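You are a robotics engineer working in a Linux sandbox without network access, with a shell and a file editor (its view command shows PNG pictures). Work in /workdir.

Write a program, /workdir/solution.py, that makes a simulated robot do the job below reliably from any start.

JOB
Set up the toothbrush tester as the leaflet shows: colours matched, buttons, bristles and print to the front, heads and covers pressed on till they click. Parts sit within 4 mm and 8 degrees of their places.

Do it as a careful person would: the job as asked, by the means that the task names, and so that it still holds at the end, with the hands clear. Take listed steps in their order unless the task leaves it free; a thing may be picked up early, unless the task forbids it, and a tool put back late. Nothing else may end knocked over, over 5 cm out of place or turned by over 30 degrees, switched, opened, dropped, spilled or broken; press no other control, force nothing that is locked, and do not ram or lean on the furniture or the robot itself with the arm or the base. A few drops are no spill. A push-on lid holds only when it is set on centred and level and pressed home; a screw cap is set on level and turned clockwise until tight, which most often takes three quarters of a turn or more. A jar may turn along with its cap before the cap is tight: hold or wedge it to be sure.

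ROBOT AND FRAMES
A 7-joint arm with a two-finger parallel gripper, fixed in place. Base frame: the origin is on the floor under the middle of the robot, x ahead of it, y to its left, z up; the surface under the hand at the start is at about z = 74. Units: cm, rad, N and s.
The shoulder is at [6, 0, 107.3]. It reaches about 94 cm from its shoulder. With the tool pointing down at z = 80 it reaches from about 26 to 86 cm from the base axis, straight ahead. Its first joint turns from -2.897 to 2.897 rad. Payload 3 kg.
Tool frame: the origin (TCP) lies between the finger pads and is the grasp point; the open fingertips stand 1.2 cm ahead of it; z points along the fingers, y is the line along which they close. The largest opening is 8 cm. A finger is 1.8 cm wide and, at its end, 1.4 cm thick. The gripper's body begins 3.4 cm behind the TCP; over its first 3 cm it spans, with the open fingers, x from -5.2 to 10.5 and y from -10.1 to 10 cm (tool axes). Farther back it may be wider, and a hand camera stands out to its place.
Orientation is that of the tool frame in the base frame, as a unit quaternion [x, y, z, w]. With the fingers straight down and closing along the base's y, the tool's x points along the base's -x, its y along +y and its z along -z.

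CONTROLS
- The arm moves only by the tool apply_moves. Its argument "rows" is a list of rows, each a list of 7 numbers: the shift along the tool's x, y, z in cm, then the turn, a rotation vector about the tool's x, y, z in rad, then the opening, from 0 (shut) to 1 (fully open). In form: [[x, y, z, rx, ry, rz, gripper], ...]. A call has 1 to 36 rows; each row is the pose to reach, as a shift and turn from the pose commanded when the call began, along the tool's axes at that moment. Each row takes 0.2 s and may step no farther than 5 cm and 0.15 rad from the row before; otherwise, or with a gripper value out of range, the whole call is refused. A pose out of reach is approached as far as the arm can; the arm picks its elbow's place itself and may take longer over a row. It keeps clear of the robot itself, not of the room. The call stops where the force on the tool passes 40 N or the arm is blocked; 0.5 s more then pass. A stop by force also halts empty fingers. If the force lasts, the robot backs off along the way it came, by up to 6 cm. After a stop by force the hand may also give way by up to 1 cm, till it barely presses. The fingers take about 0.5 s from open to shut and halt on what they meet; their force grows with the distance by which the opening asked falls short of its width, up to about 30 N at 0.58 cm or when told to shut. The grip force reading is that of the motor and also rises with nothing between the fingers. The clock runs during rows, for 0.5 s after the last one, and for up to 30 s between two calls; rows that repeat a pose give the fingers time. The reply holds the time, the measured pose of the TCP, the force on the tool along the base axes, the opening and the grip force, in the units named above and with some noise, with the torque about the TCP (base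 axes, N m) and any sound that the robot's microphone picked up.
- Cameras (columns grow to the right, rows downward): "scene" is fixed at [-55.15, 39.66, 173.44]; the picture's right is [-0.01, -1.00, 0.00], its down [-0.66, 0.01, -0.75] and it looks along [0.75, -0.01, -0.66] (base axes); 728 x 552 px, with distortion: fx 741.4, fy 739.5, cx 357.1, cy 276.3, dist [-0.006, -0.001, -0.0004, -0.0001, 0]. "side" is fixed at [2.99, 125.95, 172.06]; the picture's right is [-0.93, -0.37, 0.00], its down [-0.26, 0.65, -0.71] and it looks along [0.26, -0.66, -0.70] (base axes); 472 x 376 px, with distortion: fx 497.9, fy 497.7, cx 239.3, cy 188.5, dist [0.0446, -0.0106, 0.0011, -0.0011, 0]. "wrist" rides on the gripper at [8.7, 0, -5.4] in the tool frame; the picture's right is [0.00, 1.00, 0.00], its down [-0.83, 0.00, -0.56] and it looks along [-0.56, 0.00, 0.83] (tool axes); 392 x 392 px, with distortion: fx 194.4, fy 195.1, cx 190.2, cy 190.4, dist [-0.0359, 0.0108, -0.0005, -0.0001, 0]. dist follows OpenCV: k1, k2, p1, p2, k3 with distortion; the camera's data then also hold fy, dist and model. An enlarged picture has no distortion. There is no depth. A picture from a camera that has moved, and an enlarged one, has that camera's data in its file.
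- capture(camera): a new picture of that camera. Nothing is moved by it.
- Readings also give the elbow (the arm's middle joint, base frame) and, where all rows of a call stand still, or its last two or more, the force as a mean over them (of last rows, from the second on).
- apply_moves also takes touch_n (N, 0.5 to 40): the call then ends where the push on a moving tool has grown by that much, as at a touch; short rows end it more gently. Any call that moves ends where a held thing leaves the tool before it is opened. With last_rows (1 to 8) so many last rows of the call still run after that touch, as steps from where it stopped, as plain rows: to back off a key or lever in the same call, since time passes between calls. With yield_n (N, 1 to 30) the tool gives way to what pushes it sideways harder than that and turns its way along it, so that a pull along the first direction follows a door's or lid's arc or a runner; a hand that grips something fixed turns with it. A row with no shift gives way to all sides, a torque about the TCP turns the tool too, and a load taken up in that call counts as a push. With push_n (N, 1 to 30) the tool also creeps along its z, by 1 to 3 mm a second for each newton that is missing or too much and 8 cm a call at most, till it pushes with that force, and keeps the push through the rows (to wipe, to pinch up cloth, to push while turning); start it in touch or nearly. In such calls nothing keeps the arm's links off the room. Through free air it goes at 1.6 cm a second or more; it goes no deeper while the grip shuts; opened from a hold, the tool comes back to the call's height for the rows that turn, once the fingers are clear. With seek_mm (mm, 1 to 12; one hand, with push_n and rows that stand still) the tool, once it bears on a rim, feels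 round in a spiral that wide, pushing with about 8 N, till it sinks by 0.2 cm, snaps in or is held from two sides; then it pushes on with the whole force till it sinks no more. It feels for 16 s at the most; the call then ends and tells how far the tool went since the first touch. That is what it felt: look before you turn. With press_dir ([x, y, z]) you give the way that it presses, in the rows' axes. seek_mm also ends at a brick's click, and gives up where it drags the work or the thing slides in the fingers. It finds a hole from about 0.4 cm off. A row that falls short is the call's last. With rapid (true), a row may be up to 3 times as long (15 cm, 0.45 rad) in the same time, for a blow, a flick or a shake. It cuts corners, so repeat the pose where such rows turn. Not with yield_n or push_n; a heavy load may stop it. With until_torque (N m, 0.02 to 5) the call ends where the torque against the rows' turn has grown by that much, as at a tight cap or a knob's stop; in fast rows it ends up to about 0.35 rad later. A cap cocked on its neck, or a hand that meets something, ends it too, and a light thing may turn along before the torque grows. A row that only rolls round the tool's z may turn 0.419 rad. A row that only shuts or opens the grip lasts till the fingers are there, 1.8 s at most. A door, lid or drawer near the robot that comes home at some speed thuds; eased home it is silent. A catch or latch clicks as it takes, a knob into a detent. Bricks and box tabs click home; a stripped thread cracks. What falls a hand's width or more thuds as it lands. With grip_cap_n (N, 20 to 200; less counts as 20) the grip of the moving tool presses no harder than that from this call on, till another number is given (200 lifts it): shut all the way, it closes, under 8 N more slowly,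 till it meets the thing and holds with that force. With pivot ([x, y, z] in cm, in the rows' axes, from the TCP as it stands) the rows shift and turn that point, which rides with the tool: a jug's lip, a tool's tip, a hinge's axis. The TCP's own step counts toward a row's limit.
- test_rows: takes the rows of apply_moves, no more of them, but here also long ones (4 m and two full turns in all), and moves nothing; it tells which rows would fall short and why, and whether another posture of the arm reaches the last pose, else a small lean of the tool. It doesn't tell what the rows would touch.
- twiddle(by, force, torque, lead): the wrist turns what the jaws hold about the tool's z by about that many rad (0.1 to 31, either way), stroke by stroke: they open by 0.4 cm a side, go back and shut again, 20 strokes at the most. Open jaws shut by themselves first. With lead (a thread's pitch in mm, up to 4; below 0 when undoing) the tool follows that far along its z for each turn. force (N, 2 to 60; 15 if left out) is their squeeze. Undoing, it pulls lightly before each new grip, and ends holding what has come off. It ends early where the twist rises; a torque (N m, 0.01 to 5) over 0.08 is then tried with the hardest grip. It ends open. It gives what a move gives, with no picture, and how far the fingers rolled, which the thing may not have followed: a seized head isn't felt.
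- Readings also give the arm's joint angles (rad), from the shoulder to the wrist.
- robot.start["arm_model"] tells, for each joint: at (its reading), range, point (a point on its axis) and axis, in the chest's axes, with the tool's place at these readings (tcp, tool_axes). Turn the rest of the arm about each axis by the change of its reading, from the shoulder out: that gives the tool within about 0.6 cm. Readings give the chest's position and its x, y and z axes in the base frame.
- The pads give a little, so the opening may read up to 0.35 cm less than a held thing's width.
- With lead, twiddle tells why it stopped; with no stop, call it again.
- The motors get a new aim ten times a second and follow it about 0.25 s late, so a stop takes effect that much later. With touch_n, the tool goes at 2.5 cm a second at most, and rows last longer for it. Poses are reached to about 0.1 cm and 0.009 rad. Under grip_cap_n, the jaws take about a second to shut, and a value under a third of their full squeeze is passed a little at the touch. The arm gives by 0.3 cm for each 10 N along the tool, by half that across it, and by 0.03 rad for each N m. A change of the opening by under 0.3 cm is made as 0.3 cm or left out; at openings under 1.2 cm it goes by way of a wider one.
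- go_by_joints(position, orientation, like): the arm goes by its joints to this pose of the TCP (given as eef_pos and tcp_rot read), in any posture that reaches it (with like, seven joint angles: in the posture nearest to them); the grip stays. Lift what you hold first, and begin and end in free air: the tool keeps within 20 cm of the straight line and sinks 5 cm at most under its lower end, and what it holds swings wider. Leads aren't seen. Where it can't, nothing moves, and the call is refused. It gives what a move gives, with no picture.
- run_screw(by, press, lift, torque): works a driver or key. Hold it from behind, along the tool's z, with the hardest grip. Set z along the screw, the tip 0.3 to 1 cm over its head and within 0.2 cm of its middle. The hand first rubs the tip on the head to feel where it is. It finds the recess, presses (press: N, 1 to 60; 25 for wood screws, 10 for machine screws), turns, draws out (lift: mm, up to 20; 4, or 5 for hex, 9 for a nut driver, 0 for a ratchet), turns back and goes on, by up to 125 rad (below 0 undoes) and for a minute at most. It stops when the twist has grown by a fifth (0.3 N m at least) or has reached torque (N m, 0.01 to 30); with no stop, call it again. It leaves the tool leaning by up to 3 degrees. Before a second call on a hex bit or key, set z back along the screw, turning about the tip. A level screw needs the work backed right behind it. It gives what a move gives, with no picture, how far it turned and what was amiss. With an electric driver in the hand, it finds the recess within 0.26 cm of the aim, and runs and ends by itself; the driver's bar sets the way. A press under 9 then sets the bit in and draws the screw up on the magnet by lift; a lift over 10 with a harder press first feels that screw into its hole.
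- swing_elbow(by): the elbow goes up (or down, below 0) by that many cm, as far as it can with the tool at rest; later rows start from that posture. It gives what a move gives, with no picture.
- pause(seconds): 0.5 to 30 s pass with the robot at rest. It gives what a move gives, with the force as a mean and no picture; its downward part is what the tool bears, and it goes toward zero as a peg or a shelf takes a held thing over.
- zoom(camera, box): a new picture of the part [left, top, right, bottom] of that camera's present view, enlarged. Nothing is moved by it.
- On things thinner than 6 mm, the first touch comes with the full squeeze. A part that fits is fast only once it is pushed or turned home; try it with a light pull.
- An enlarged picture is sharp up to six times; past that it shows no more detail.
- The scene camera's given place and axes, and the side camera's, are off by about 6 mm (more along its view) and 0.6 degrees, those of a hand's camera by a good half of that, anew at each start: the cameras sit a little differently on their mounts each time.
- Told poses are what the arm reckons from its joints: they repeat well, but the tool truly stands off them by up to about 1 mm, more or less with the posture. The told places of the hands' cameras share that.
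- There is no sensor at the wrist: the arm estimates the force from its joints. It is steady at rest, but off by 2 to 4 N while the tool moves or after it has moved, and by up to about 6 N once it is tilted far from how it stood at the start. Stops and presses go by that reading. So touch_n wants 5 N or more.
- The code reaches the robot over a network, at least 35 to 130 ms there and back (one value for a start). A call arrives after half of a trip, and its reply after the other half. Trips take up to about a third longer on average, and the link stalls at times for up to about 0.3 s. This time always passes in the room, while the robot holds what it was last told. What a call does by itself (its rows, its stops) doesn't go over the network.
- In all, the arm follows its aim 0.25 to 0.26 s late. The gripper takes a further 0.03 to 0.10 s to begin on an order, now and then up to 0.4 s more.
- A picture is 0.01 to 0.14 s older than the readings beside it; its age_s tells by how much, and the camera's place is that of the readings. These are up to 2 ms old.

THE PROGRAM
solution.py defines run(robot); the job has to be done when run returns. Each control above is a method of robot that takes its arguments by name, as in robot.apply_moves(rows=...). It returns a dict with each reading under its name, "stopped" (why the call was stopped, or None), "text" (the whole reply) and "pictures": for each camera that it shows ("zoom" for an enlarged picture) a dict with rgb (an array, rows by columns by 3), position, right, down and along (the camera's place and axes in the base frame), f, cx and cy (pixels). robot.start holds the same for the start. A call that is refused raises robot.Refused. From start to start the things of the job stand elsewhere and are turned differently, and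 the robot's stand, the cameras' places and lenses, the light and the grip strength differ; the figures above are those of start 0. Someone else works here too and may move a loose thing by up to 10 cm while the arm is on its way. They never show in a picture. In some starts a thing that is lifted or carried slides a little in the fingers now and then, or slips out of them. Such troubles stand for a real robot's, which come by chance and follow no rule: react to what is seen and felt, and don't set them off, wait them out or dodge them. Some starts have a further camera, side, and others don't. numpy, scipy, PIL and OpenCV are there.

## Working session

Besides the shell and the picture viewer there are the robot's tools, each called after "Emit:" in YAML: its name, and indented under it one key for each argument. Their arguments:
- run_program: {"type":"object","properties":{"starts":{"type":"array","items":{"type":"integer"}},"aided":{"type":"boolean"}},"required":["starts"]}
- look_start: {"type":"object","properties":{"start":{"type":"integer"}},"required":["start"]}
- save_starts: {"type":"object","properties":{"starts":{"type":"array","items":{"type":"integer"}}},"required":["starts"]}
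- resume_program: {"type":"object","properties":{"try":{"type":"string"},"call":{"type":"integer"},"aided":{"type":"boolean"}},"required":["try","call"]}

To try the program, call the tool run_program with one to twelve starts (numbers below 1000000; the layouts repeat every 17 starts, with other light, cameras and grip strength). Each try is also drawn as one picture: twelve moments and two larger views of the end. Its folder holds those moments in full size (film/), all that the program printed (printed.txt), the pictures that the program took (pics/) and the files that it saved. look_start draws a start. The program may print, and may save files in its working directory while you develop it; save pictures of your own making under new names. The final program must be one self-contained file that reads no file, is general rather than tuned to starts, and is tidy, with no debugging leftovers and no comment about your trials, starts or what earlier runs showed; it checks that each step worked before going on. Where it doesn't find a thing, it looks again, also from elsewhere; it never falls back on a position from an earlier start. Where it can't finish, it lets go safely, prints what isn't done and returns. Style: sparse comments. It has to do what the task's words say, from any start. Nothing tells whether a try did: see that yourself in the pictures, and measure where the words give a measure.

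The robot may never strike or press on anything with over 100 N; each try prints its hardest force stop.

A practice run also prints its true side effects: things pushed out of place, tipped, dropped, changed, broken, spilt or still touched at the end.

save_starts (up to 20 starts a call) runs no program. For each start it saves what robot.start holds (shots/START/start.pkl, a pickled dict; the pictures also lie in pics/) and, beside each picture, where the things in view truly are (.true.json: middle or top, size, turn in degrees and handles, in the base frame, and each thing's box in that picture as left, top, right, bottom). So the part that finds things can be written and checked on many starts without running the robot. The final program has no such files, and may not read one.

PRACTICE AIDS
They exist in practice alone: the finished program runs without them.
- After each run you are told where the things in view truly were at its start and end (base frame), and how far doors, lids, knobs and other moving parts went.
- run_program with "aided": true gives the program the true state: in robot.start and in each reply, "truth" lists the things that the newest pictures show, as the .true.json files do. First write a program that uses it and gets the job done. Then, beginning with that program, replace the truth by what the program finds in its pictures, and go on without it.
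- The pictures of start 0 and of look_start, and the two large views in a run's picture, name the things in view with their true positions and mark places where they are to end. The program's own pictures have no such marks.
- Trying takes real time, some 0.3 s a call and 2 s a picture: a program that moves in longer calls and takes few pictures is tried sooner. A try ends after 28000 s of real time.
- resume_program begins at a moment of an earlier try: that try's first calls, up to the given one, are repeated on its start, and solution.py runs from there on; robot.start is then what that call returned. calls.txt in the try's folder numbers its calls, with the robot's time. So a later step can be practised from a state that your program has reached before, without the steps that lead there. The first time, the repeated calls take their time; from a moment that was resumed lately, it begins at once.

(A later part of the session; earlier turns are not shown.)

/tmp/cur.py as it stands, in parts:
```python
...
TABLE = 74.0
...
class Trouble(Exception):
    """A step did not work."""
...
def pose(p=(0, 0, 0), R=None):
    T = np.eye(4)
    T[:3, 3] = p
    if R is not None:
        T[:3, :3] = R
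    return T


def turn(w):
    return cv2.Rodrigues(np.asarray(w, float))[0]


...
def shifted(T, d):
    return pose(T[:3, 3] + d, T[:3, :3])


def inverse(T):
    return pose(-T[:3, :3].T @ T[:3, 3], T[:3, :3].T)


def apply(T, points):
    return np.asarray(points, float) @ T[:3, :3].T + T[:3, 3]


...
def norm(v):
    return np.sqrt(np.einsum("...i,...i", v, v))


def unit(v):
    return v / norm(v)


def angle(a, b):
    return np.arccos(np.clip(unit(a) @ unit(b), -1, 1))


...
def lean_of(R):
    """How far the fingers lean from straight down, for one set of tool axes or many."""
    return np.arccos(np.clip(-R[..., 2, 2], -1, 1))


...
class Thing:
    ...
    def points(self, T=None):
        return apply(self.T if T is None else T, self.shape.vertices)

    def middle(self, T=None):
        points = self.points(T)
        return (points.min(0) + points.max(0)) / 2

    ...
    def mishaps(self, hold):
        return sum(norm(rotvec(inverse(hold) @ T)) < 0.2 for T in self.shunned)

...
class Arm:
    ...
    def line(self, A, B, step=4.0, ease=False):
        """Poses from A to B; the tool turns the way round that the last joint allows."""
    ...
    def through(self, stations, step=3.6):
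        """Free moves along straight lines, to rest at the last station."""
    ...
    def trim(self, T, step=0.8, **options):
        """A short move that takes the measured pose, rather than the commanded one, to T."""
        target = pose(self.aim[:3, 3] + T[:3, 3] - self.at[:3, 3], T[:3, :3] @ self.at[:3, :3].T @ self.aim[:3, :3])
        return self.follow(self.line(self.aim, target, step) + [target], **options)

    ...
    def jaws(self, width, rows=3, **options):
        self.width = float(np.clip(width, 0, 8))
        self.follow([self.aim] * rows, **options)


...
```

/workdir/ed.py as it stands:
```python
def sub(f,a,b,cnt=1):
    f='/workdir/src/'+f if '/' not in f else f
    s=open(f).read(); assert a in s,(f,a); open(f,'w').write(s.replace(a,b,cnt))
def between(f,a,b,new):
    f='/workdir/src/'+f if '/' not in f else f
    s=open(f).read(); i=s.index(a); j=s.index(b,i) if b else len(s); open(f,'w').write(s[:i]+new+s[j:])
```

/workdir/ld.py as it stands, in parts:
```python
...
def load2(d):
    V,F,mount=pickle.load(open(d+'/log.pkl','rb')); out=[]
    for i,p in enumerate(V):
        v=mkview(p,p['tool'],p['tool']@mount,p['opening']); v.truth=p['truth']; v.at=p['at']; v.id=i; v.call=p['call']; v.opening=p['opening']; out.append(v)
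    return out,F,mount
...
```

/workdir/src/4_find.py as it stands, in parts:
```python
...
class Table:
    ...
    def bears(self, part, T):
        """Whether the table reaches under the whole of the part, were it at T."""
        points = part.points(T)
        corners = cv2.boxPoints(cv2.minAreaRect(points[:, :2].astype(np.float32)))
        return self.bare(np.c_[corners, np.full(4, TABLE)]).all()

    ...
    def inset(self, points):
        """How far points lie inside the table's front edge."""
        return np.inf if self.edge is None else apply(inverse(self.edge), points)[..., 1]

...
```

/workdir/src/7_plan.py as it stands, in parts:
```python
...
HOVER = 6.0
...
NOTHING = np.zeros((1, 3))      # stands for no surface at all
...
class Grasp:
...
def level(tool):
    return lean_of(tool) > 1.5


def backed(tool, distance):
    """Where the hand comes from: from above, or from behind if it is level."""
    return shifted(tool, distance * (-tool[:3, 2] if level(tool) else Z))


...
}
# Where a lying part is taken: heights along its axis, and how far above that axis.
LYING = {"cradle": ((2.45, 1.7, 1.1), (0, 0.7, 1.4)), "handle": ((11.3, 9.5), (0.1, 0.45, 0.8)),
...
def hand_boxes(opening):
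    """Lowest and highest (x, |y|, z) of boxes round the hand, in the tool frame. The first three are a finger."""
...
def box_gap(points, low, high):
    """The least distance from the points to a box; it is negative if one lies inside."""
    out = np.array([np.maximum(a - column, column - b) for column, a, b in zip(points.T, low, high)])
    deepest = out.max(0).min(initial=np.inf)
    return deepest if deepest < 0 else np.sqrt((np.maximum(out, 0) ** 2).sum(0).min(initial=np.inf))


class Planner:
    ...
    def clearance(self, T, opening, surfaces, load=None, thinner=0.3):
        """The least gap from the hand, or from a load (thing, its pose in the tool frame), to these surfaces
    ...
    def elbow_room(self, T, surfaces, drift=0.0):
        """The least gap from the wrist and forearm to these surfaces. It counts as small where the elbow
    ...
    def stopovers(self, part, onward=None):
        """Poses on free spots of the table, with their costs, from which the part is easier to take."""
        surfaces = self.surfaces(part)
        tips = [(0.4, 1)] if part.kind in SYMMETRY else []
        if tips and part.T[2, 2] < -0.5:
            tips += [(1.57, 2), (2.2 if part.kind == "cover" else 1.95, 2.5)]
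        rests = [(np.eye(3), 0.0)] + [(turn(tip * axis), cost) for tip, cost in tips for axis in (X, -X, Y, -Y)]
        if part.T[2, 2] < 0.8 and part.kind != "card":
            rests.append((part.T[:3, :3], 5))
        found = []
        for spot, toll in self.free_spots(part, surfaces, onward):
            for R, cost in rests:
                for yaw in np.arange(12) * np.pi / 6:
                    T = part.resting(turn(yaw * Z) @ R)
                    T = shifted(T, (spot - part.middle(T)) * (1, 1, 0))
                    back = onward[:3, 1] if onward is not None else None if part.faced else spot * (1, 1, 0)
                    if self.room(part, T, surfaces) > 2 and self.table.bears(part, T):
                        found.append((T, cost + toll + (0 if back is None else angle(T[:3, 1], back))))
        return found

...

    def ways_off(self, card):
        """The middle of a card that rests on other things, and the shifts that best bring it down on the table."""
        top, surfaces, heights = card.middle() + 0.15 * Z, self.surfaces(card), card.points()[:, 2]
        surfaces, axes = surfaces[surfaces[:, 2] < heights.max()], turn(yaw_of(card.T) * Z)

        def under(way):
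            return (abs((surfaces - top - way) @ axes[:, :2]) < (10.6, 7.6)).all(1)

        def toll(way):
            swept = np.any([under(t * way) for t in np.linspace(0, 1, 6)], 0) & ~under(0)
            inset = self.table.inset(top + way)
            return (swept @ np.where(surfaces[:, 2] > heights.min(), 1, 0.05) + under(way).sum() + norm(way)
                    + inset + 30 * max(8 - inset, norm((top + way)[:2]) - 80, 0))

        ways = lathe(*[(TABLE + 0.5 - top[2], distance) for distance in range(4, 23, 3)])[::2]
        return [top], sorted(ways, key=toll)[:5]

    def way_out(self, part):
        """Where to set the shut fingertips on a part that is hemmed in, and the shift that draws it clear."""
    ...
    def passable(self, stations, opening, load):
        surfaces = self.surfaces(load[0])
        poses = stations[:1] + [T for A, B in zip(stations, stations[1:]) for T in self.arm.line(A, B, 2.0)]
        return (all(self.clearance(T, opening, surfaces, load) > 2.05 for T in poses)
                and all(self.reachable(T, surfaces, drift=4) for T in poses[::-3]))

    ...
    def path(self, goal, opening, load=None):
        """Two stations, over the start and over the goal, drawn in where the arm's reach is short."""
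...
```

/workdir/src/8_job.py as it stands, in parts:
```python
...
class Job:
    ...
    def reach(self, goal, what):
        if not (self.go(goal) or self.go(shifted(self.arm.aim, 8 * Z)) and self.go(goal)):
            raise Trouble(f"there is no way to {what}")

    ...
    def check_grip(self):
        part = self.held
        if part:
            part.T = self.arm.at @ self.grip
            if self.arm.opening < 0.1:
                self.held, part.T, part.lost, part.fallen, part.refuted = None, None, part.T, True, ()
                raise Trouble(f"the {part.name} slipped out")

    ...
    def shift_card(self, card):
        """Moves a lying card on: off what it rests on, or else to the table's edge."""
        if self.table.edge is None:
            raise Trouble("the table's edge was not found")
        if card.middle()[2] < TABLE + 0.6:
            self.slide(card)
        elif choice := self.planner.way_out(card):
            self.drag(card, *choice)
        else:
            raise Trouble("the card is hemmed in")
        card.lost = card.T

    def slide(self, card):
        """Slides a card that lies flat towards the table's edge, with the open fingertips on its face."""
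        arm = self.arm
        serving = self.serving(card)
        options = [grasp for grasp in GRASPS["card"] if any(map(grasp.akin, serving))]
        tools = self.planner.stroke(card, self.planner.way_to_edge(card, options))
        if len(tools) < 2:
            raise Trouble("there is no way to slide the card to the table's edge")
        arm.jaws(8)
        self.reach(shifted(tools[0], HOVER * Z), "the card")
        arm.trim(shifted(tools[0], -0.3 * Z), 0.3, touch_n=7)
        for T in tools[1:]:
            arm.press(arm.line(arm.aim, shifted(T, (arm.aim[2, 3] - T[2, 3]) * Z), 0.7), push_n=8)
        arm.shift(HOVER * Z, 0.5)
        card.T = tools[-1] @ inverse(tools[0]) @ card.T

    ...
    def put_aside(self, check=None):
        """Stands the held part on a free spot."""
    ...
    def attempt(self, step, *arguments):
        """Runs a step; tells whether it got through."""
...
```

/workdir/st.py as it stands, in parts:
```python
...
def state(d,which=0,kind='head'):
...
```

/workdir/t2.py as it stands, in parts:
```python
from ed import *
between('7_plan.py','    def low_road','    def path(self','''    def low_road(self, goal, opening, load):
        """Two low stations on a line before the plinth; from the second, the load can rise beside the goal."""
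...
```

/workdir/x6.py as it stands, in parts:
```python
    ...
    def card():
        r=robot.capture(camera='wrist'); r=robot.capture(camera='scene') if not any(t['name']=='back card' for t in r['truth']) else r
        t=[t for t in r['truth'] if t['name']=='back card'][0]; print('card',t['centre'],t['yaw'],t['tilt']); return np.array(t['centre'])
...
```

View /workdir/runs/040_start412/film.png

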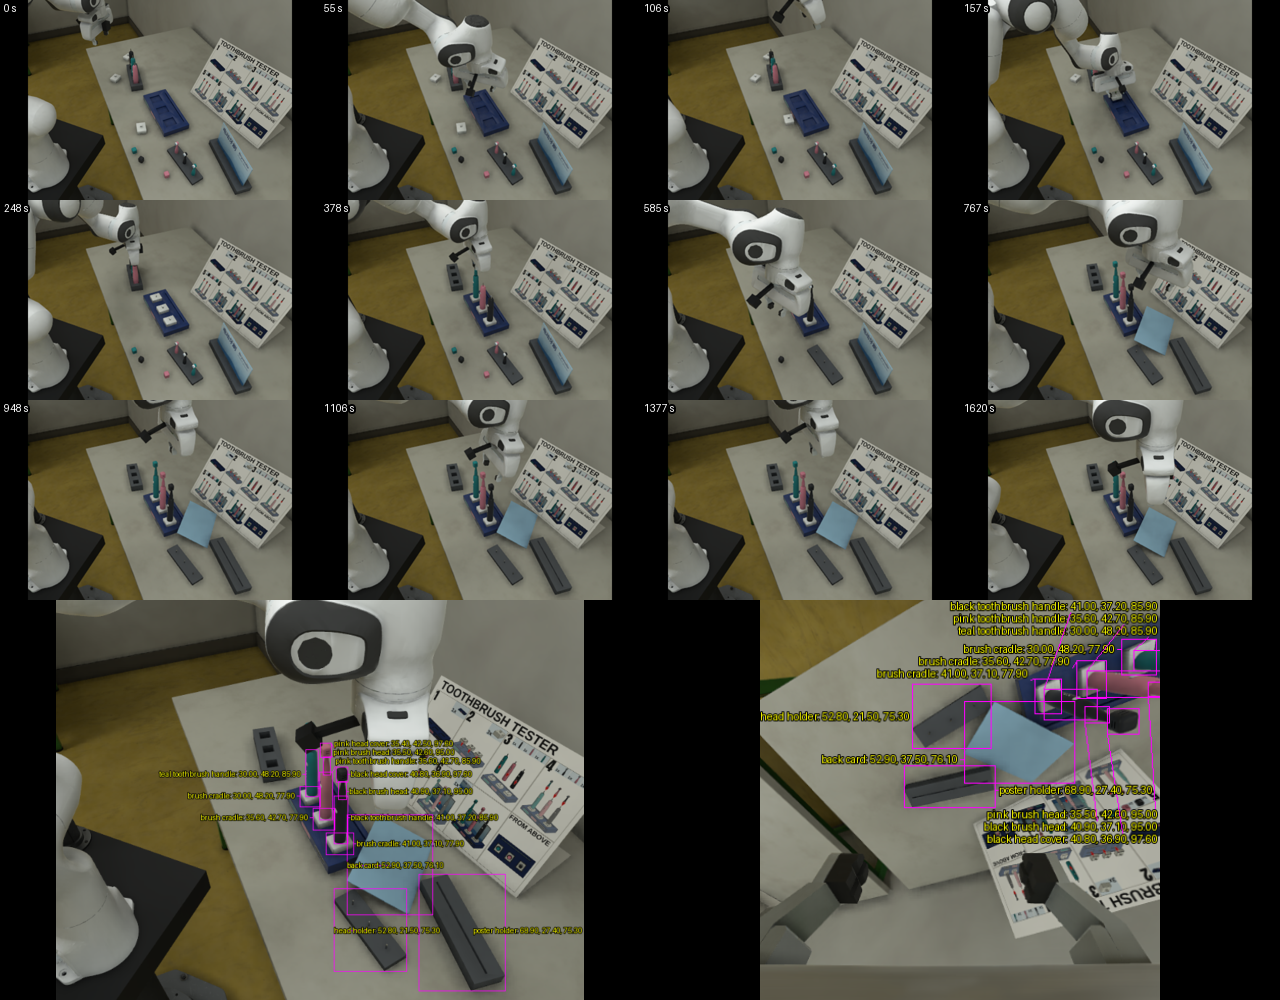

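```bash
cd /workdir && sed -n '/FORCED/,$p' runs/040_start414/out.txt | cut -c1-200 | head -70; sed -n '/FORCED/,$p' runs/040_start408/out.txt | cut -c1-200 | head -20; cat tk.py
```

```text
FORCED DROP card z 9.0 at uv [ 36.1 -15.    9. ]
   [468] {} uv [31.3 -3.1 21.9] F [-0.8, -3.3, -0.3] op 0.0  thud
the card slipped out
SURVEY call 469
  stock  share 0.98 v130
TAKE card call 488 t 811.8
  examined err [ 0.08  0.06 -0.05] yaw -0.0 tilt 87.6/87 up [-0.04 -1.    0.04] uv [ 38.3 -10.4   0.8] share 1.00 v133
FREE card call 496 t 831.1
DRAG card call 496 t 831.1
   !! back card [59.8, 12.6, 74.9] -56.0 -> [59.8, 6.7, 74.1] -55.0 tilt 90 uv [ 42.6 -14.6   0. ]
the card had to be slid, and wants a new look
SURVEY call 503
  stock card err [-0.66 -0.25  0.06] yaw 175.0 tilt 90.0/90 share 0.99 v138
TAKE card call 522 t 880.5
  examined err [0.07 0.04 0.08] yaw -0.4 tilt 90.4/90 up [-0.   -1.   -0.01] uv [ 42.6 -14.6   0.1] share 0.99 v141
FREE card call 530 t 900.0
SLIDE card call 530 t 900.0
   [535] {'touch_n': 7} uv [ 42.6 -14.5   1.5] F [1.5, 0.0, 1.5] op 7.97 in row 22: TOUCH 
   !! back card [59.8, 6.6, 74.1] -55.0 -> [60.0, 4.7, 74.1] -67.0 tilt 90 uv [ 44.1 -15.8   0. ]
   !! back card [60.0, 4.7, 74.1] -67.0 -> [58.5, 3.4, 74.1] -78.0 tilt 90 uv [ 44.  -17.8   0. ]
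   !! back card [58.5, 3.4, 74.1] -78.0 -> [57.0, 2.1, 74.1] -94.0 tilt 90 uv [ 43.9 -19.8   0. ]
the card had to be slid, and wants a new look
SURVEY call 540
  stock  share 0.99 v146
TAKE card call 559 t 956.5
  examined err [ 0.01 -0.04  0.08] yaw -0.3 tilt 90.5/90 up [ 0.   -1.   -0.01] uv [ 43.9 -19.8   0.1] share 1.00 v149
FREE card call 567 t 976.5
SLIDE card call 567 t 976.5
   [572] {'touch_n': 7} uv [ 44.  -19.7   1.5] F [2.0, -1.2, 0.9] op 7.97 in row 23: TOUCH 
the card had to be slid, and wants a new look
SURVEY call 574
  stock card err [-0.43  0.58  0.06] yaw 179.0 tilt 90.0/90 share 1.00 v154
TAKE card call 593 t 1027.6
  examined err [ 0.01 -0.01  0.08] yaw 0.2 tilt 90.5/90 up [ 0.   -1.   -0.01] uv [ 44.  -19.6   0.1] share 1.00 v157
  grasp [ 8.99  0.   13.01] yaw 0 lean 0.97 opening 0.29 share 1.00 v157
  held False op 0.29 slip [ 0.    0.03 -0.  ] [-0.02  0.    0.06] err [0.04 0.02 0.07] yaw 0.3 tilt 90.5/90 share 0.79 v158
SET_DOWN card call 609 t 1063.8
  held True op 0.29 slip [ 0.    0.05 -0.01] [ 0.15  0.   -0.22] err [ 0.07  0.03 -0.01] yaw 0.1 tilt 0.3/0 share 1.00 v159
   [615] {'touch_n': 7} uv [38.7 -9.7 13. ] F [-2.3, -4.2, 3.2] op 0.29 in row 17: TOUCH 
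REGRIP card call 615 t 1082.0
   [619] {} uv [38.7 -9.7 18.9] F [-1.6, -3.4, 0.1] op 0.0 in row 9: the held thing left the tool 
the card slipped out
SURVEY call 619
   !! back card [51.2, 13.2, 77.8] -36.0 -> [50.2, 12.1, 74.1] -38.0 tilt 90 uv [ 32.  -17.5   0. ]
  stock  share 0.99 v164
TAKE card call 639 t 1126.2
  examined err [ 0.   -0.04  0.07] yaw 0.3 tilt 89.5/90 up [-0.    1.    0.01] uv [ 32.  -17.5   0.1] share 0.97 v167
FREE card call 648 t 1146.2
SLIDE card call 648 t 1146.2
   [652] {'touch_n': 7} uv [ 32.  -17.5   1.5] F [-0.1, -0.6, 2.5] op 7.99 in row 22: TOUCH 
   !! back card [50.2, 12.1, 74.1] -38.0 -> [50.2, 9.2, 74.1] -45.0 tilt 90 uv [ 34.  -19.6   0. ]
   !! back card [50.2, 9.2, 74.1] -45.0 -> [51.6, 7.8, 74.1] -59.0 tilt 90 uv [ 36.  -19.6   0. ]
the card had to be slid, and wants a new look
SURVEY call 655
  stock  share 0.99 v172
TAKE card call 674 t 1200.8
  examined err [ 0.   -0.04  0.06] yaw -0.5 tilt 89.4/90 up [-0.    1.    0.01] uv [ 36.  -19.7   0.1] share 1.00 v175
  grasp [ 9. -0. 13.] yaw 180 lean 0.97 opening 0.29 share 1.00 v175
  held False op 0.29 slip [-0.03 -0.   -0.05] [-0.02 -0.01 -0.08] err [ 0.02 -0.02  0.04] yaw -0.5 tilt 89.5/89 share 0.75 v176
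SET_DOWN card call 691 t 1238.5
  held True op 0.29 slip [-0.03  0.01 -0.02] [ 0.01 -0.04 -0.03] err [0.01 0.03 0.03] yaw -0.2 tilt 0.1/0 share 1.00 v177
   [696] {'touch_n': 7} uv [ 23.7 -14.3  12.9] F [0.0, -4.9, 1.7] op 0.29 in row 17: TOUCH 
REGRIP card call 696 t 1252.3
  held True op 0.29 slip [-0.03  0.01 -0.06] [ 0.02 -0.    0.  ] err [ 0.01 -0.06  0.06] yaw -0.2 tilt 0.1/0 share 1.00 v178
MOUNT_CARD card call 701 t 1259.3
  held True op 0.29 slip [-0.03  0.03 -0.07] [-0.14  0.01  0.01] err [-0.    0.03  0.06] yaw -0.1 tilt 7.6/7 share 1.00 v179
  sight plinth True err [-0.04  0.1   0.15] yaw 0.1 tilt 0.0/0 share 0.96 v180
  held True op 0.29 slip [-0.03  0.03 -0.06] [-0.07 -0.01 -0.08] err [-0.01  0.01 -0.01] yaw 0.4 tilt 7.6/7 share 1.00 v181
  sight plinth True err [-0.03  0.06  0.11] yaw 0.1 tilt 0.0/0 share 0.87 v182
   [717] {'touch_n': 7} uv [ 9.2  4.6 14.3] F [-1.4, -4.5, 1.6] op 0.29 in row 11: TOUCH 
FORCED DROP card z 4.9 at uv [20.4  4.8 13.2]
  limbs gap 26.0 dev 1.3 q [-0.18  0.78  0.24  1.57  0.67  1.4  -2.38]
  held False op 0.31 slip [ 0.   -0.01  0.  ] [-0.01  0.01 -0.07] err [-0.04  0.09 -0.03] yaw 0.3 tilt 0.2/0 share 0.84 v103
MOUNT_CARD card call 382 t 634.7
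  held True op 0.31 slip [ 0.   -0.03  0.  ] [-0.01  0.01 -0.01] err [0.01 0.11 0.06] yaw -0.1 tilt 7.4/7 share 0.96 v104
  sight plinth True err [-0.03 -0.04  0.1 ] yaw -0.2 tilt 0.0/0 share 1.00 v105
  held True op 0.31 slip [ 0.01 -0.03  0.  ] [0.   0.01 0.04] err [0.   0.06 0.04] yaw -0.1 tilt 7.3/7 share 0.97 v106
  sight plinth True err [-0.03  0.    0.09] yaw 0.0 tilt 0.0/0 share 0.87 v107
   [396] {'touch_n': 7} uv [ 9.   4.6 14.3] F [1.6, 1.8, -1.5] op 0.31 in row 11: TOUCH 
  CONFIRMED card err [-0.04  0.   -0.03] yaw 0.0 tilt 2.2/2 share 0.99 v110
SURVEY call 408
  stock  share 1.00 v115
the tester is set up
END calls 426 t 707.5 done 13
# flat-card map: python tk.py seed count [indices]
from tp import *
rng=np.random.default_rng(int(sys.argv[1])); only=[int(x) for x in sys.argv[3:]]
for it in range(int(sys.argv[2])):
    n=int(rng.integers(17)); j=Fake(n); t=j.table
    for p in t.parts[:12]: p.T=j.goal(p); p.done=True
    p=t.parts[12]; S=j.planner.surfaces(p); P=t.plinth.T
    t.find_edge=lambda: setattr(t,'edge',P@pose(-23.6*Y))
    while True:
        c=np.array([rng.uniform(-48,48),rng.uniform(-19,22),0]); s=rng.choice([-1,1]); yaw=rng.uniform(0,6.28)
        T=P@standing(*c[:2],.15,yaw)@pose(R=turn(s*np.pi/2*X))@pose(-7*Z)
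        if j.planner.room(p,T,S)>0.1: break
    if only and it not in only: continue
    p.T=T; p.fallen=True; j.arm.at=pose((55*np.cos(j.arm.bearing(P)),55*np.sin(j.arm.bearing(P)),114),down(j.arm.bearing(P)+np.pi)); j.arm.aim=j.arm.at.copy()
    def slide(c,j=j):
        j.want=0; Job.slide(j,c); j.log.append('SLID%s'%apply(inverse(P),c.middle())[:2].round())
    j.slide=slide
    t0=time.time(); o=io.StringIO()
    with contextlib.redirect_stdout(sys.stdout if only else o):
        while not p.done and p.tries<3:
            if not j.attempt(j.advance,p): j.attempt(j.survey)
    print(it,'OK ' if p.done else 'BAD',n,c[:2].round(),s,f'{np.degrees(yaw):.0f} r{norm(apply(P,c)[:2]):.0f}',f'{time.time()-t0:.0f}s',*j.log[:8],'|',o.getvalue().strip().replace('\n','; ')[:70],flush=True)
```

```bash
cd /workdir && for d in runs/025_start247 runs/027_* runs/029_* runs/030_start30[27] runs/035_start340 runs/036_start346 runs/040_start41[24]; do echo "$d ok=$(grep -c 'is set up' $d/out.txt) $(grep -B3 'the card slipped' $d/out.txt | grep -o 'at uv.*\|uv \[[^]]*\]' | head -1) -> $(sed -n '/the card slipped/,$p' $d/out.txt | grep examined | head -1 | grep -o 'tilt.*uv[^]]*]')"; done
```

```text
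runs/025_start247 ok=0 uv [ 47.7 -20.4  27.6] -> tilt 90.4/90 up [-0.   -1.   -0.01] uv [ 44.3 -11.7   0.3]
runs/027_start250 ok=1 at uv [32.5  7.5  5.7] -> tilt 0.7/1 up [ 0.   -0.01  1.  ] uv [32.8  7.6  7.3]
runs/027_start251 ok=0 at uv [26.8  7.2  8.3] -> tilt 89.0/90 up [-0.01  1.    0.02] uv [23.8  0.1  3. ]
runs/027_start252 ok=1 at uv [-39.   -9.   25.6] -> tilt 89.5/90 up [0.   1.   0.01] uv [-39.3 -16.3   0.2]
runs/027_start253 ok=0 at uv [30.3  2.   7.5] -> tilt 106.1/106 up [-0.06  0.96 -0.28] uv [29.9 -4.1  2.6]
runs/027_start254 ok=1 at uv [25.6 13.5  5.7] -> tilt 0.6/1 up [-0.   -0.01  1.  ] uv [25.5 13.5  7.4]
runs/027_start255 ok=0 at uv [-0.3  4.6 28.8] -> tilt 106.0/105 up [ 0.   -0.96 -0.28] uv [-12.5  10.    2.1]
runs/027_start256 ok=1 at uv [22.3 12.8  8.4] -> tilt 0.7/1 up [ 0.   -0.01  1.  ] uv [22.3 12.9  7.4]
runs/027_start257 ok=1 uv [40.4 13.5 17.4] -> tilt 1.1/1 up [0.   0.02 1.  ] uv [31.8 12.2  7.3]
runs/029_start250 ok=0 at uv [32.5  7.3  5.6] -> tilt 102.9/102 up [-0.01 -0.97 -0.22] uv [31.2 15.2  1.8]
runs/029_start251 ok=0 at uv [26.9  7.3  8.2] -> tilt 103.6/103 up [-0.   -0.97 -0.23] uv [31.  14.5  1.8]
runs/029_start252 ok=1 at uv [-39.   -9.   25.5] -> tilt 72.9/73 up [ 0.   -0.96  0.29] uv [-26.5  -8.3   2.2]
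runs/029_start253 ok=1 at uv [31.5  4.2  7. ] -> tilt 89.7/90 up [0.   1.   0.01] uv [31.  -2.2  2.8]
runs/029_start255 ok=1 at uv [-0.3  4.6 28.8] -> tilt 104.4/104 up [ 0.   -0.97 -0.25] uv [-13.3  11.5   1.9]
runs/030_start302 ok=0 uv [-21.2 -20.3  39.7] -> tilt 90.4/90 up [ 0.   -1.   -0.01] uv [-15.5 -15.1   0.2]
runs/030_start307 ok=1 uv [31.2 13.3 17.2] -> tilt 0.6/1 up [-0.   -0.01  1.  ] uv [22.3 12.9  7.5]
runs/035_start340 ok=0 uv [29.  2. 22.] -> tilt 75.6/76 up [-0.    0.97  0.25] uv [27.2 -2.3  1.8]
runs/036_start346 ok=0  -> 
runs/040_start412 ok=0 at uv [15.2  7.7  9.6] -> tilt 72.1/73 up [0.   0.95 0.31] uv [12.4 10.3  2.1]
runs/040_start414 ok=1 at uv [ 36.1 -15.    9. ] -> tilt 87.6/87 up [-0.04 -1.    0.04] uv [ 38.3 -10.4   0.8]
```

```bash
cd /workdir && cat src/2_shapes.py
```

```text
# ---------------------------------------------------------------- the things

@dataclass
class Shape:
    solids: list            # convex pieces as (vertices, ink); ink None is the thing's own colour
    marks: tuple = ()       # flat marks as (vertices, ink, outward normal)

    def __post_init__(self):
        self.vertices = np.vstack([v for v, _ in self.solids])
        self.skin = np.vstack([skin(v) for v, _ in self.solids])
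        self.planes = [np.unique(ConvexHull(v).equations.round(4), axis=0) for v, _ in self.solids]


def skin(vertices, step=0.9):
    """Points all over the surface of a convex piece."""
    points = []
    for a, b, c in vertices[ConvexHull(vertices).simplices]:
        n = int(max(norm(a - b), norm(b - c), norm(c - a)) / step) + 1
        i, j = np.triu_indices(n + 1)
        points.append(a + np.outer(j / n, b - a) + np.outer(i / n, c - b))
    points = np.vstack(points)
    points = points[np.argsort(-norm(points - vertices.mean(0)))]
    return points[np.unique(np.round(points / (0.6 * step)), axis=0, return_index=True)[1]]


POCKETS = (-7.8, 0.0, 7.8)
SOCKETS = {"handle": (-6.2, 0, 6.2), "head": (-5.5, 0, 5.5)}
ROUND = ("handle", "head")
SHAPES = {
    "plinth": Shape([(slab(12.49, 5.98, 0.3, 3), None)],
                    [(slab(10.05, 0.17, 2.93, 2.93) + (0, 4.6, 0), "black", Z)]
                    + [(slab(2.08, 2.48, 2.96, 2.96) + (u, -1.2, 0), "black", Z) for u in POCKETS]
                    + [(rounded(2.64, 0.76, 0.7, -6)[:, [0, 2, 1]] + (u, 0, 1.64), "white", -Y) for u in POCKETS]),
    "cradle": Shape([(np.vstack([rounded(2.0 - cut, 2.4 - cut, 0.22 - cut, z) for cut, z in
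                                 ((0.1, 0), (0, 0.17), (0, 2.02), (0.09, 2.13), (0.2, 2.2))]), None),
                     (np.vstack([slab(0.5, 0.3, 2.2, 3.1), slab(0.4, 0.2, 3.1, 3.2)]), None)]),
    "handle": Shape([(lathe((0, 1.3), (0.2, 1.35), (6.7, 1.35), (12.4, 1.145), (13.0, 0.79)), None),
                     (lathe((13.0, 0.19), (14.66, 0.19), (14.8, 0.1)), "steel")],
                    [(disc(9.5, (-1.26, 0.52)), "white", -Y)]
                    + [(disc(z, (-1.37, 0.135)), "white", -Y) for z in (5.78, 6.58, 7.38)]),
    "head": Shape([(lathe((0, 0.72), (1.14, 0.72), (1.99, 0.66), (3.59, 0.4)), None),
                   (lathe((3.59, 0.4), (5.9, 0.28)), None),
                   (disc(6.3, (0.3, 0.61), (-0.3, 0.61)), None),
                   (disc(6.3, (-0.3, 0.56), (-0.89, 0.56)), "bristle")],
                  [(disc(6.3, (-0.91, 0.31)), "sky", -Y)]),
    "cover": Shape([(np.vstack([rounded(half, half, r, z) for half, r, z in
                                ((0.95, 0.46, 0), (0.95, 0.46, 1.75), (0.86, 0.39, 1.95), (0.65, 0.28, 2.1))]), None)],
                   [(box((-0.4, 0.4), (-0.95,), (z - 0.075, z + 0.075)) @ side.T, "black", side @ -Y)
                    for side in (turn(k * np.pi / 2 * Z) for k in range(4)) for z in (0.8, 1.3)]
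                   + [(slab(0.665, 0.665, 0.11, 0.11), "black", -Z)]),
    "card": Shape([(slab(10, 0.15, 0, 14), None)]),
    "handle holder": Shape([(slab(9.5, 3, 0, 3.4), None)]),
    "head holder": Shape([(slab(8.5, 2.5, 0, 1.2), None)]
                         + [(lathe((1.2, 0.18), (2.6, 0.18)) + u * X, "steel") for u in SOCKETS["head"]]),
    "poster holder": Shape([(slab(11.25, 3, 0, 2.6), None)]),
    "leaflet": Shape([(np.array([[x, y, z] for x in (-21, 21)
                                 for y, z in ((0, 0), (0.4, 0), (14.1, 26.5), (14.5, 26.3))]), None)]),
}


def finger_pieces(opening):
    """The fingers' outline in the tool frame."""
    h = opening / 2
    pad = box((-0.95, 0.95), (h - 0.05, h + 1.45), (-1.1, 1.25))
    shank = np.vstack([box((-1.0, 1.0), (h + 0.5, h + 1.6), (-0.2,)), box((-1.3, 1.3), (h + 0.6, h + 2.9), (-3.6,))])
    return [piece * (1, side, 1) for piece in (pad, shank) for side in (-1, 1)]


@dataclass(eq=False)
class Thing:
    kind: str
    ink: str
    T: np.ndarray = None
    base: "Thing" = None        # what it belongs on
    seat: tuple = None          # its place there
    done: bool = False
    clicked: bool = False
    fallen: bool = False        # it may lie any way up
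    faced: bool = True          # it is known which side is its front
    lost: np.ndarray = None     # its pose when it slipped out of the hand
    refuted: tuple = ()         # places where a close look did not find it
    shunned: tuple = ()         # grasps that came to nothing
    tries: int = 0
    shape: Shape = None

    def __post_init__(self):
        self.shape = self.shape or SHAPES[self.kind]

    @property
    def name(self):
        return f"{self.ink} {self.kind}" if self.ink in COLOURS else self.kind

    def points(self, T=None):
        return apply(self.T if T is None else T, self.shape.vertices)

    def middle(self, T=None):
        points = self.points(T)
        return (points.min(0) + points.max(0)) / 2

    @property
    def size(self):
        return np.ptp(self.shape.vertices, axis=0).max()

    def resting(self, R):
        """The pose with these axes in which the thing touches the table at the origin."""
        return pose((0, 0, TABLE - (self.shape.vertices @ R[2]).min()), R)

    def mishaps(self, hold):
        return sum(norm(rotvec(inverse(hold) @ T)) < 0.2 for T in self.shunned)

    def pieces(self):
        return [apply(self.T, vertices) for vertices, _ in self.shape.solids]

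    def hides(self, eye, points):
        """Which of the points lie behind this thing, seen from the eye."""
        eye, points = apply(inverse(self.T), eye), apply(inverse(self.T), points)
        hidden = np.zeros(len(points), bool)
        for planes in self.shape.planes:
            start, end = planes[:, :3] @ eye + planes[:, 3] - 0.12, points @ planes[:, :3].T + planes[:, 3] - 0.12
            t = start / np.where(abs(start - end) < 1e-9, 1e-9, start - end)
            enter, leave = np.where(start > 0, t, 0).max(1), np.where((start <= 0) & (end > 0), t, 1).min(1)
            hidden |= (enter < leave) & ~((start > 0) & (end > 0)).any(1)
        return hidden
```

```bash
cd /workdir && cat src/6_eye.py; sed -n '/^def fit_held/,$p' src/3_see.py; grep -n "" runs/040_start412/calls.txt | sed -n '404,412p' | cut -c1-150
```

```text
class Eye:
    """The wrist camera."""

    def __init__(self, arm):
        self.arm = arm
        self.mount = CAMERA.copy()
        self.lens = arm.robot.capture(camera="wrist")["pictures"]["wrist"]

    def zoom(self, frame, held=False):
        picture = self.arm.robot.zoom(camera="wrist", box=[int(v) for v in frame])["pictures"]["zoom"]
        axes = np.stack([picture["right"], picture["down"], picture["along"]], 1)
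        tool = pose(self.arm.at[:3, 3], Rotation.from_matrix(axes @ CAMERA[:3, :3].T).as_matrix())
        hand = [box((-3, 2.0), (-10, 10), (-5, -3.4))] + ([] if held else finger_pieces(self.arm.opening))
        view = View(picture, tool @ self.mount, [apply(tool, piece) for piece in hand])
        view.tool = tool
        return view

    def wide(self, load=()):
        view = self.zoom((0, 0, *self.lens["rgb"].shape[1::-1]))
        view.blind |= view.draw(load, grow=6)
        return view

    def shoot(self, points, margin=0.5, held=False):
        """An enlarged picture that just takes in these points."""
        q = apply(inverse(self.arm.at @ self.mount), points)
        depth = np.maximum(q[:, 2:], 1)
        pixels = self.lens["f"] * q[:, :2] / depth + (self.lens["cx"], self.lens["cy"])
        size = np.array(self.lens["rgb"].shape[1::-1])
        low, high = np.clip(pixels.min(0), 0, size), np.clip(pixels.max(0), 0, size)
        half = (high - low).max() / 2 + 3 + margin * self.lens["f"] / depth.mean()
        half = np.clip(half, size.max() / 12, size.min() / 2)
        middle = np.clip((low + high) / 2, half, size - half)
        return self.zoom((*(middle - half), *(middle + half)), held)

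    def station(self, target, yaw, elevation, distance):
        """The tool pose from which the camera sees the target a little above the fingers."""
        R = down(yaw, elevation - 1.13)
        sight = np.array([np.cos(yaw) * np.cos(elevation), np.sin(yaw) * np.cos(elevation), np.sin(elevation)])
        return pose(target + distance * sight - R @ CAMERA[:3, 3], R)

    def calibrate(self, views, plinth):
        """Finds how the camera really sits on the hand, and the plinth's pose, from views of the plinth's top."""
        start = plinth.T

        def place(x):
            for view in views:
                view.camera = view.tool @ CAMERA @ pose(x[:3], turn(x[3:6]))
            return start @ standing(*x[6:10])

        def misses(x):
            T = place(x)
            edges = [(((found - view.project(apply(T, points))) * normals).sum(1) - x[10]) * clear
                     for view, (points, normals, found, clear) in zip(views, pairs)]
            return np.concatenate(edges + [x[:3] / 0.5, x[3:6] / 0.01, x[10:] / 0.3])

        x = np.zeros(11)
        for reach in (20, 14, 9, 5, 3, 2):
            pairs = [matches(view, plinth, place(x), reach) for view in views]
            result = optimize.least_squares(misses, x, loss="cauchy", f_scale=reach / 4,
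                                            x_scale=[1] * 3 + [0.03] * 3 + [1] * 3 + [0.05, 10])
            x = result.x
        plinth.T = place(x)
        self.mount = CAMERA @ pose(x[:3], turn(x[3:6]))
        return np.median(abs(result.fun[result.fun != 0]))
def fit_held(view, part, tool, grip, opening, others, far=False):
    """Fits a part between the fingers; it counts as having slid only if that agrees clearly better."""
    fingers = Thing("fingers", "grey", tool, shape=Shape([(piece, None) for piece in finger_pieces(opening)]))
    settings = dict(others=[*others, fingers], frame=tool)
    if part.kind == "card":
        slack = (0.1, 0.05, 0.1, 0.01, 0.005, 0.01)
        still = fit([view], part, tool @ grip, slack, 0.3, **settings)
        starts = [tool @ grip @ pose(along * X) for along in np.arange(-3, 3.1, 0.3)]
        slid = still if still.share > 0.55 else best_fit([view], part, starts, slack, 0.3, **settings)
        return slid if slid.share > 0.9 else still
    roll = 0.03 if part.kind in ROUND else 0.005
    still = fit([view], part, tool @ grip, (0.04, 0.04, 0.04, 0.005, 0.005, roll), 0.1, **settings)
    slides, slack = [(0, 0, 0)], (0.4, 0.05, 0.4, 0.01, 0.1, 3 * roll)
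    if far:
        slides = product(np.linspace(-0.6, 0.6, 7), np.arange(-0.7, 3.6, 0.7), [0])
    elif part.kind == "head" and still.share < 0.92:
        slides = product((0, -0.15, 0.15), np.arange(-0.4, 1.1, 0.2), (0, -0.25, 0.25, -0.5, 0.5))
    elif still.share < 0.85:
        slides = product((0, -0.2, 0.2), (0, 0.5, 1.0), (0, -0.25, 0.25) if part.kind in ROUND else [0])
    starts = [shifted(tool @ pose(R=turn(swing * Y)) @ grip, -drop * Z) @ standing(0, 0, 0, spin)
              for swing, drop, spin in slides]
    slid = best_fit([view], part, starts, slack, 0.4, **settings)
    return fit([view], part, slid.T, slack, 0.15, **settings) if slid.share > still.share + 0.05 else still


def best_fit(views, thing, starts, *settings, **options):
    fits = [fit(views, thing, T, *settings, **options) for T in starts]
    return max(fits, key=lambda found: (thing.points(found.T)[:, 2].min() > TABLE - 0.4, found.met - found.missed))
404:404 653.9 s apply_moves
405:405 656.3 s apply_moves
406:406 656.4 s zoom
407:407 660.1 s apply_moves
408:408 661.1 s go_by_joints
409:409 662.2 s apply_moves
410:410 669.7 s apply_moves
411:411 670.9 s go_by_joints
412:412 675.5 s apply_moves
```

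```bash
cd /workdir && rm -rf src_old14 && cp -r src src_old14 && cat > /tmp/e3.py <<'EOF'
import sys; sys.path.insert(0,'/workdir')
from ed import *
sub('7_plan.py','''    """Where the hand comes from: from above, or from behind if it is level."""
    return shifted(tool, distance * (-tool[:3, 2] if level(tool) else Z))
''','''    """Where the hand comes from: from above, or from behind if one finger is to go under the thing."""
    return shifted(tool, distance * (-tool[:3, 2] if abs(tool[2, 1]) > 0.36 else Z))
''')
sub('7_plan.py','''    def ways_off(self, card):''','''    def scoop(self, card):
        """A grasp under a raised edge of a lying card, and stations that lift that edge and then the whole card."""
        surfaces, up, found = self.surfaces(card), np.sign(card.T[2, 1]) * Y, []
        for (point, inward), side, pitch in product(RIM, (-1, 1), (0.6, 0.75, 0.9)):
            hold = pose(point + 0.6 * inward, np.c_[np.cross(side * up, inward), side * up, inward])
            grasp = Grasp(shifted(hold, (pitch - 0.4) * up), 2.1 * pitch, play=1.0, skew=side * pitch)
            tool = grasp.tool(card.T)
            risk = self.risk(card, card.T, grasp, surfaces) if abs(tool[2, 1]) > 0.36 else np.inf
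            if risk < np.inf:
                drop = TABLE - card.points(tool @ inverse(hold))[:, 2].min()
                stations = [shifted(tool, 4.5 * unit(tool[:3, 2] * (1, 1, 0)) + (drop + z) * Z) for z in (0, HOVER)]
                if (all(self.clearance(T, 1, surfaces) > 0.8 for T in self.arm.line(tool, stations[0], 2.0))
                        and self.passable([stations[1]], 1, (card, inverse(hold)))):
                    cost = risk + pitch + 0.02 * norm(point - 7 * Z) + card.mishaps(hold)
                    found.append((cost, grasp, hold, stations))
        return min(found, key=lambda option: option[0])[1:] if found else None

    def ways_off(self, card):''')
sub('7_plan.py','''# Where a lying part is taken''','''# Points on the card's rim, each with the way inwards.
RIM = ([(np.array([x, 0, 7 + 7 * k]), -k * Z) for k in (-1, 1) for x in (-8.5, -4, 0, 4, 8.5)]
       + [(np.array([10 * k, 0, z]), -k * X) for k in (-1, 1) for z in (1.5, 4, 7, 10, 12.5)])
# Where a lying part is taken''')
sub('7_plan.py','''        if part.T[2, 2] < 0.8 and part.kind != "card":
            rests.append((part.T[:3, :3], 5))
''','''        if part.T[2, 2] < 0.8 or part.kind == "card" and abs(part.T[2, 1]) > 0.3:
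            rests.append((part.T[:3, :3], 5))
''')
sub('8_job.py','''        elif choice := self.planner.way_out(card):
''','''        elif choice := self.planner.scoop(card):
            self.scoop(card, *choice)
        elif choice := self.planner.way_out(card):
''')
sub('8_job.py','''    def slide(self, card):''','''    def scoop(self, card, grasp, hold, stations):
        """Hooks a finger under a raised edge of the card, lifts it off and lays it flat in the open."""
        arm, tool = self.arm, grasp.tool(card.T)

        def falls_flat(_, T):
            face, foot = T[:3, 1] * np.sign(T[2, 1]), pose(min(card.points(T), key=lambda point: point[2]))
            flat = foot @ pose(R=turn(unit(np.cross(face, Z)) * angle(face, Z))) @ inverse(foot) @ T
            return face[2] > 0.3 and self.table.bears(card, flat) and self.table.inset(card.middle(flat)) > 8

        arm.jaws(grasp.width + grasp.play)
        self.reach(backed(tool, HOVER), "the card")
        card.shunned += (hold,)
        if not arm.trim(tool, 0.4, touch_n=8):
            arm.through([backed(arm.aim, HOVER)], 1.0)
            raise Trouble("the finger did not get under the card")
        arm.jaws(0, 5)
        self.held, self.grip = card, inverse(hold)
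        arm.through(stations, 0.8)
        self.check_grip()
        self.put_aside(falls_flat)

    def slide(self, card):''')
EOF
python /tmp/e3.py
cat > tsc.py <<'EOF'
# scoop planning on recorded propped cards
from st import *
for d in sys.argv[1:]:
    V,F,m=load2(d); fs=[f for f in F if tuple(f['slack'])==(1,1,0.2,0.02,0.02,0.1) and f['kind']=='card']
    try: j,p,V=state(d,min(1,len(fs)-1),'card')
    except Exception as e: print(d,'ERR',e); continue
    iv=inverse(j.plinth.T); t0=time.time(); c=j.planner.scoop(p)
    print(d,'mid',apply(iv,p.middle()).round(1),'up',p.T[2,:3].round(2),'%.1fs'%(time.time()-t0),c and (c[1][:3,3],c[0].skew,apply(iv,c[0].tool(p.T)[:3,3]).round(1),round(lean_of(c[0].tool(p.T)),2)),flush=True)
    if c:
        o=io.StringIO(); j.want=0.3
        with contextlib.redirect_stdout(o): j.attempt(j.scoop,p,*c)
        print('    ',j.log,o.getvalue())
EOF
export OMP_NUM_THREADS=1 OPENBLAS_NUM_THREADS=1; python tsc.py runs/040_start412 runs/029_start25[01235] runs/027_start25[135] runs/035_start340
```

```text
runs/040_start412 mid [12.4 10.3  2.4] up [-0.   -0.95  0.31] 0.1s None
runs/029_start250 mid [31.2 15.3  1.7] up [ 0.   -0.98  0.22] 0.1s None
runs/029_start251 mid [31.  14.5  1.9] up [-0.    0.97  0.23] 0.1s None
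runs/029_start252 mid [-26.5  -8.3   2.2] up [-0.    0.96  0.3 ] 0.1s None
runs/029_start253 mid [31.  -2.2  2.8] up [-0.  1. -0.] 0.1s None
runs/029_start255 mid [-13.3  11.5   1.9] up [-0.   -0.97  0.24] 0.1s None
runs/027_start251 mid [23.8  0.1  3.1] up [ 0.01  1.   -0.02] 0.1s None
runs/027_start253 mid [29.9 -4.1  2.6] up [0.06 0.96 0.28] 0.2s (array([ 4. ,  0. , 13.4]), -0.9, array([26.9,  2.3,  5.1]), np.float64(0.39))
     ['DOWN[-20. -15.]'] 
runs/027_start255 mid [-12.5  10.    2.1] up [-0.   -0.96  0.27] 0.1s None
runs/035_start340 mid [27.2 -2.3  2. ] up [-0.   -0.97 -0.25] 0.3s (array([8.5, 0. , 0.6]), -0.9, array([35. , -9.2,  4. ]), np.float64(0.42))
     ['DOWN[-30.   9.]'] <string>:73: RuntimeWarning: invalid value encountered in divide
```

```bash
cd /workdir && cat > tsc2.py <<'EOF'
from st import *
from collections import Counter
for d in sys.argv[1:]:
    V,F,m=load2(d); fs=[f for f in F if tuple(f['slack'])==(1,1,0.2,0.02,0.02,0.1) and f['kind']=='card']
    j,card,V=state(d,min(1,len(fs)-1),'card'); s=j.planner; iv=inverse(j.plinth.T)
    surfaces, up = s.surfaces(card), np.sign(card.T[2, 1]) * Y; rows=[]
    for (point, inward), side, pitch in product(RIM, (-1, 1), (0.6, 0.75, 0.9,1.05)):
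        hold = pose(point + 0.6 * inward, np.c_[np.cross(side * up, inward), side * up, inward])
        grasp = Grasp(shifted(hold, (pitch - 0.4) * up), 2.1 * pitch, play=1.0, skew=side * pitch)
        tool = grasp.tool(card.T); op=grasp.width+1
        c=min(s.clearance(backed(tool,dd),op,surfaces) for dd in (0,1.5,3.5,6)); ct=s.clearance(tool,op,NOTHING); e=min(s.elbow_room(T,surfaces) for T in (tool,backed(tool,6)))
        own = apply(inverse(grasp.T), card.shape.skin); ow=min(box_gap(np.c_[own[:, 0], abs(own[:, 1]), own[:, 2]], *b) for b in hand_boxes(op)[3:])
        rows.append((round(min(c-0.42,e-1.5),2),point.tolist(),side,pitch,'c%.2f table%.2f e%.1f own%.1f y%.2f h%.1f'%(c,ct,e,ow,tool[2,1],apply(card.T,point)[2]-74)))
    print(d)
    for r in sorted(rows,key=lambda r:-r[0])[:5]: print('   ',r)
EOF
export OMP_NUM_THREADS=1 OPENBLAS_NUM_THREADS=1; python tsc2.py runs/040_start412 runs/029_start25[0235] runs/027_start251 | sed 's/np.float64//'
```

```text
runs/040_start412
    ((0.11), [-10.0, 0.0, 12.5], -1, 1.05, 'c0.53 table1.58 e4.7 own2.8 y-0.47 h4.0')
    ((0.11), [-10.0, 0.0, 12.5], 1, 1.05, 'c0.53 table1.58 e4.7 own2.8 y0.47 h4.0')
    ((-0.65), [-10, 0, 10], -1, 1.05, 'c-0.23 table0.80 e6.0 own2.8 y-0.47 h3.3')
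    ((-0.65), [-10, 0, 10], 1, 1.05, 'c-0.23 table0.80 e6.0 own2.8 y0.47 h3.3')
    ((-1.09), [-10.0, 0.0, 12.5], 1, 0.9, 'c-0.67 table-0.05 e5.5 own2.8 y0.59 h4.0')
runs/029_start250
    ((-0.47), [-4, 0, 14], -1, 1.05, 'c-0.05 table1.98 e5.5 own2.8 y-0.30 h3.2')
    ((-0.47), [-4, 0, 14], 1, 1.05, 'c-0.05 table1.98 e5.5 own2.8 y0.30 h3.2')
    ((-0.51), [-8.5, 0.0, 14.0], -1, 1.05, 'c-0.09 table1.96 e6.4 own2.8 y-0.30 h3.2')
    ((-0.51), [-8.5, 0.0, 14.0], 1, 1.05, 'c-0.09 table1.96 e6.4 own2.8 y0.30 h3.2')
    ((-0.6), [-4, 0, 14], -1, 0.9, 'c-0.18 table1.54 e4.2 own2.8 y-0.43 h3.2')
runs/029_start252
    ((0.77), [10.0, 0.0, 12.5], -1, 1.05, 'c1.19 table1.40 e8.3 own2.8 y-0.48 h3.8')
    ((0.77), [10.0, 0.0, 12.5], 1, 1.05, 'c1.19 table1.40 e8.3 own2.8 y0.48 h3.8')
    ((0.24), [10, 0, 10], -1, 1.05, 'c0.66 table0.66 e8.2 own2.8 y-0.48 h3.1')
    ((0.24), [10, 0, 10], 1, 1.05, 'c0.66 table0.66 e8.2 own2.8 y0.48 h3.1')
    ((-0.48), [-4, 0, 14], -1, 1.05, 'c-0.06 table3.18 e6.1 own2.8 y-0.22 h4.3')
runs/029_start253
    ((0.76), [-10.0, 0.0, 1.5], 1, 1.05, 'c1.18 table1.18 e9.1 own2.8 y0.50 h2.8')
    ((0.75), [-10, 0, 4], 1, 1.05, 'c1.17 table1.17 e8.1 own2.8 y0.50 h2.8')
    ((0.74), [-10, 0, 7], 1, 1.05, 'c1.16 table1.16 e6.8 own2.8 y0.50 h2.8')
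    ((0.72), [-10, 0, 10], 1, 1.05, 'c1.14 table1.14 e5.1 own2.8 y0.50 h2.8')
    ((0.12), [-8.5, 0.0, 0.0], -1, 1.05, 'c1.19 table1.19 e1.6 own2.8 y-0.49 h2.8')
runs/029_start255
    ((0.72), [8.5, 0.0, 14.0], -1, 1.05, 'c1.14 table2.35 e2.5 own2.8 y-0.27 h3.6')
    ((0.48), [10.0, 0.0, 12.5], -1, 1.05, 'c0.90 table0.90 e6.1 own2.8 y-0.48 h3.2')
    ((0.48), [10.0, 0.0, 12.5], 1, 1.05, 'c0.90 table0.90 e6.1 own2.8 y0.48 h3.2')
    ((-0.13), [10, 0, 10], -1, 1.05, 'c0.29 table0.29 e4.4 own2.8 y-0.48 h2.6')
    ((-0.13), [10, 0, 10], 1, 1.05, 'c0.29 table0.29 e4.3 own2.8 y0.48 h2.6')
runs/027_start251
    ((0.81), [-10.0, 0.0, 1.5], 1, 1.05, 'c1.23 table1.23 e8.4 own2.8 y0.51 h3.0')
    ((0.67), [-10, 0, 10], 1, 1.05, 'c1.09 table1.09 e6.9 own2.8 y0.51 h2.8')
    ((0.41), [-10, 0, 4], 1, 1.05, 'c0.83 table1.19 e8.8 own2.8 y0.51 h2.9')
    ((0.32), [-10, 0, 7], 1, 1.05, 'c0.74 table1.14 e8.4 own2.8 y0.51 h2.9')
    ((0.1), [0, 0, 0], -1, 1.05, 'c1.15 table1.51 e1.6 own2.8 y-0.48 h3.1')
```

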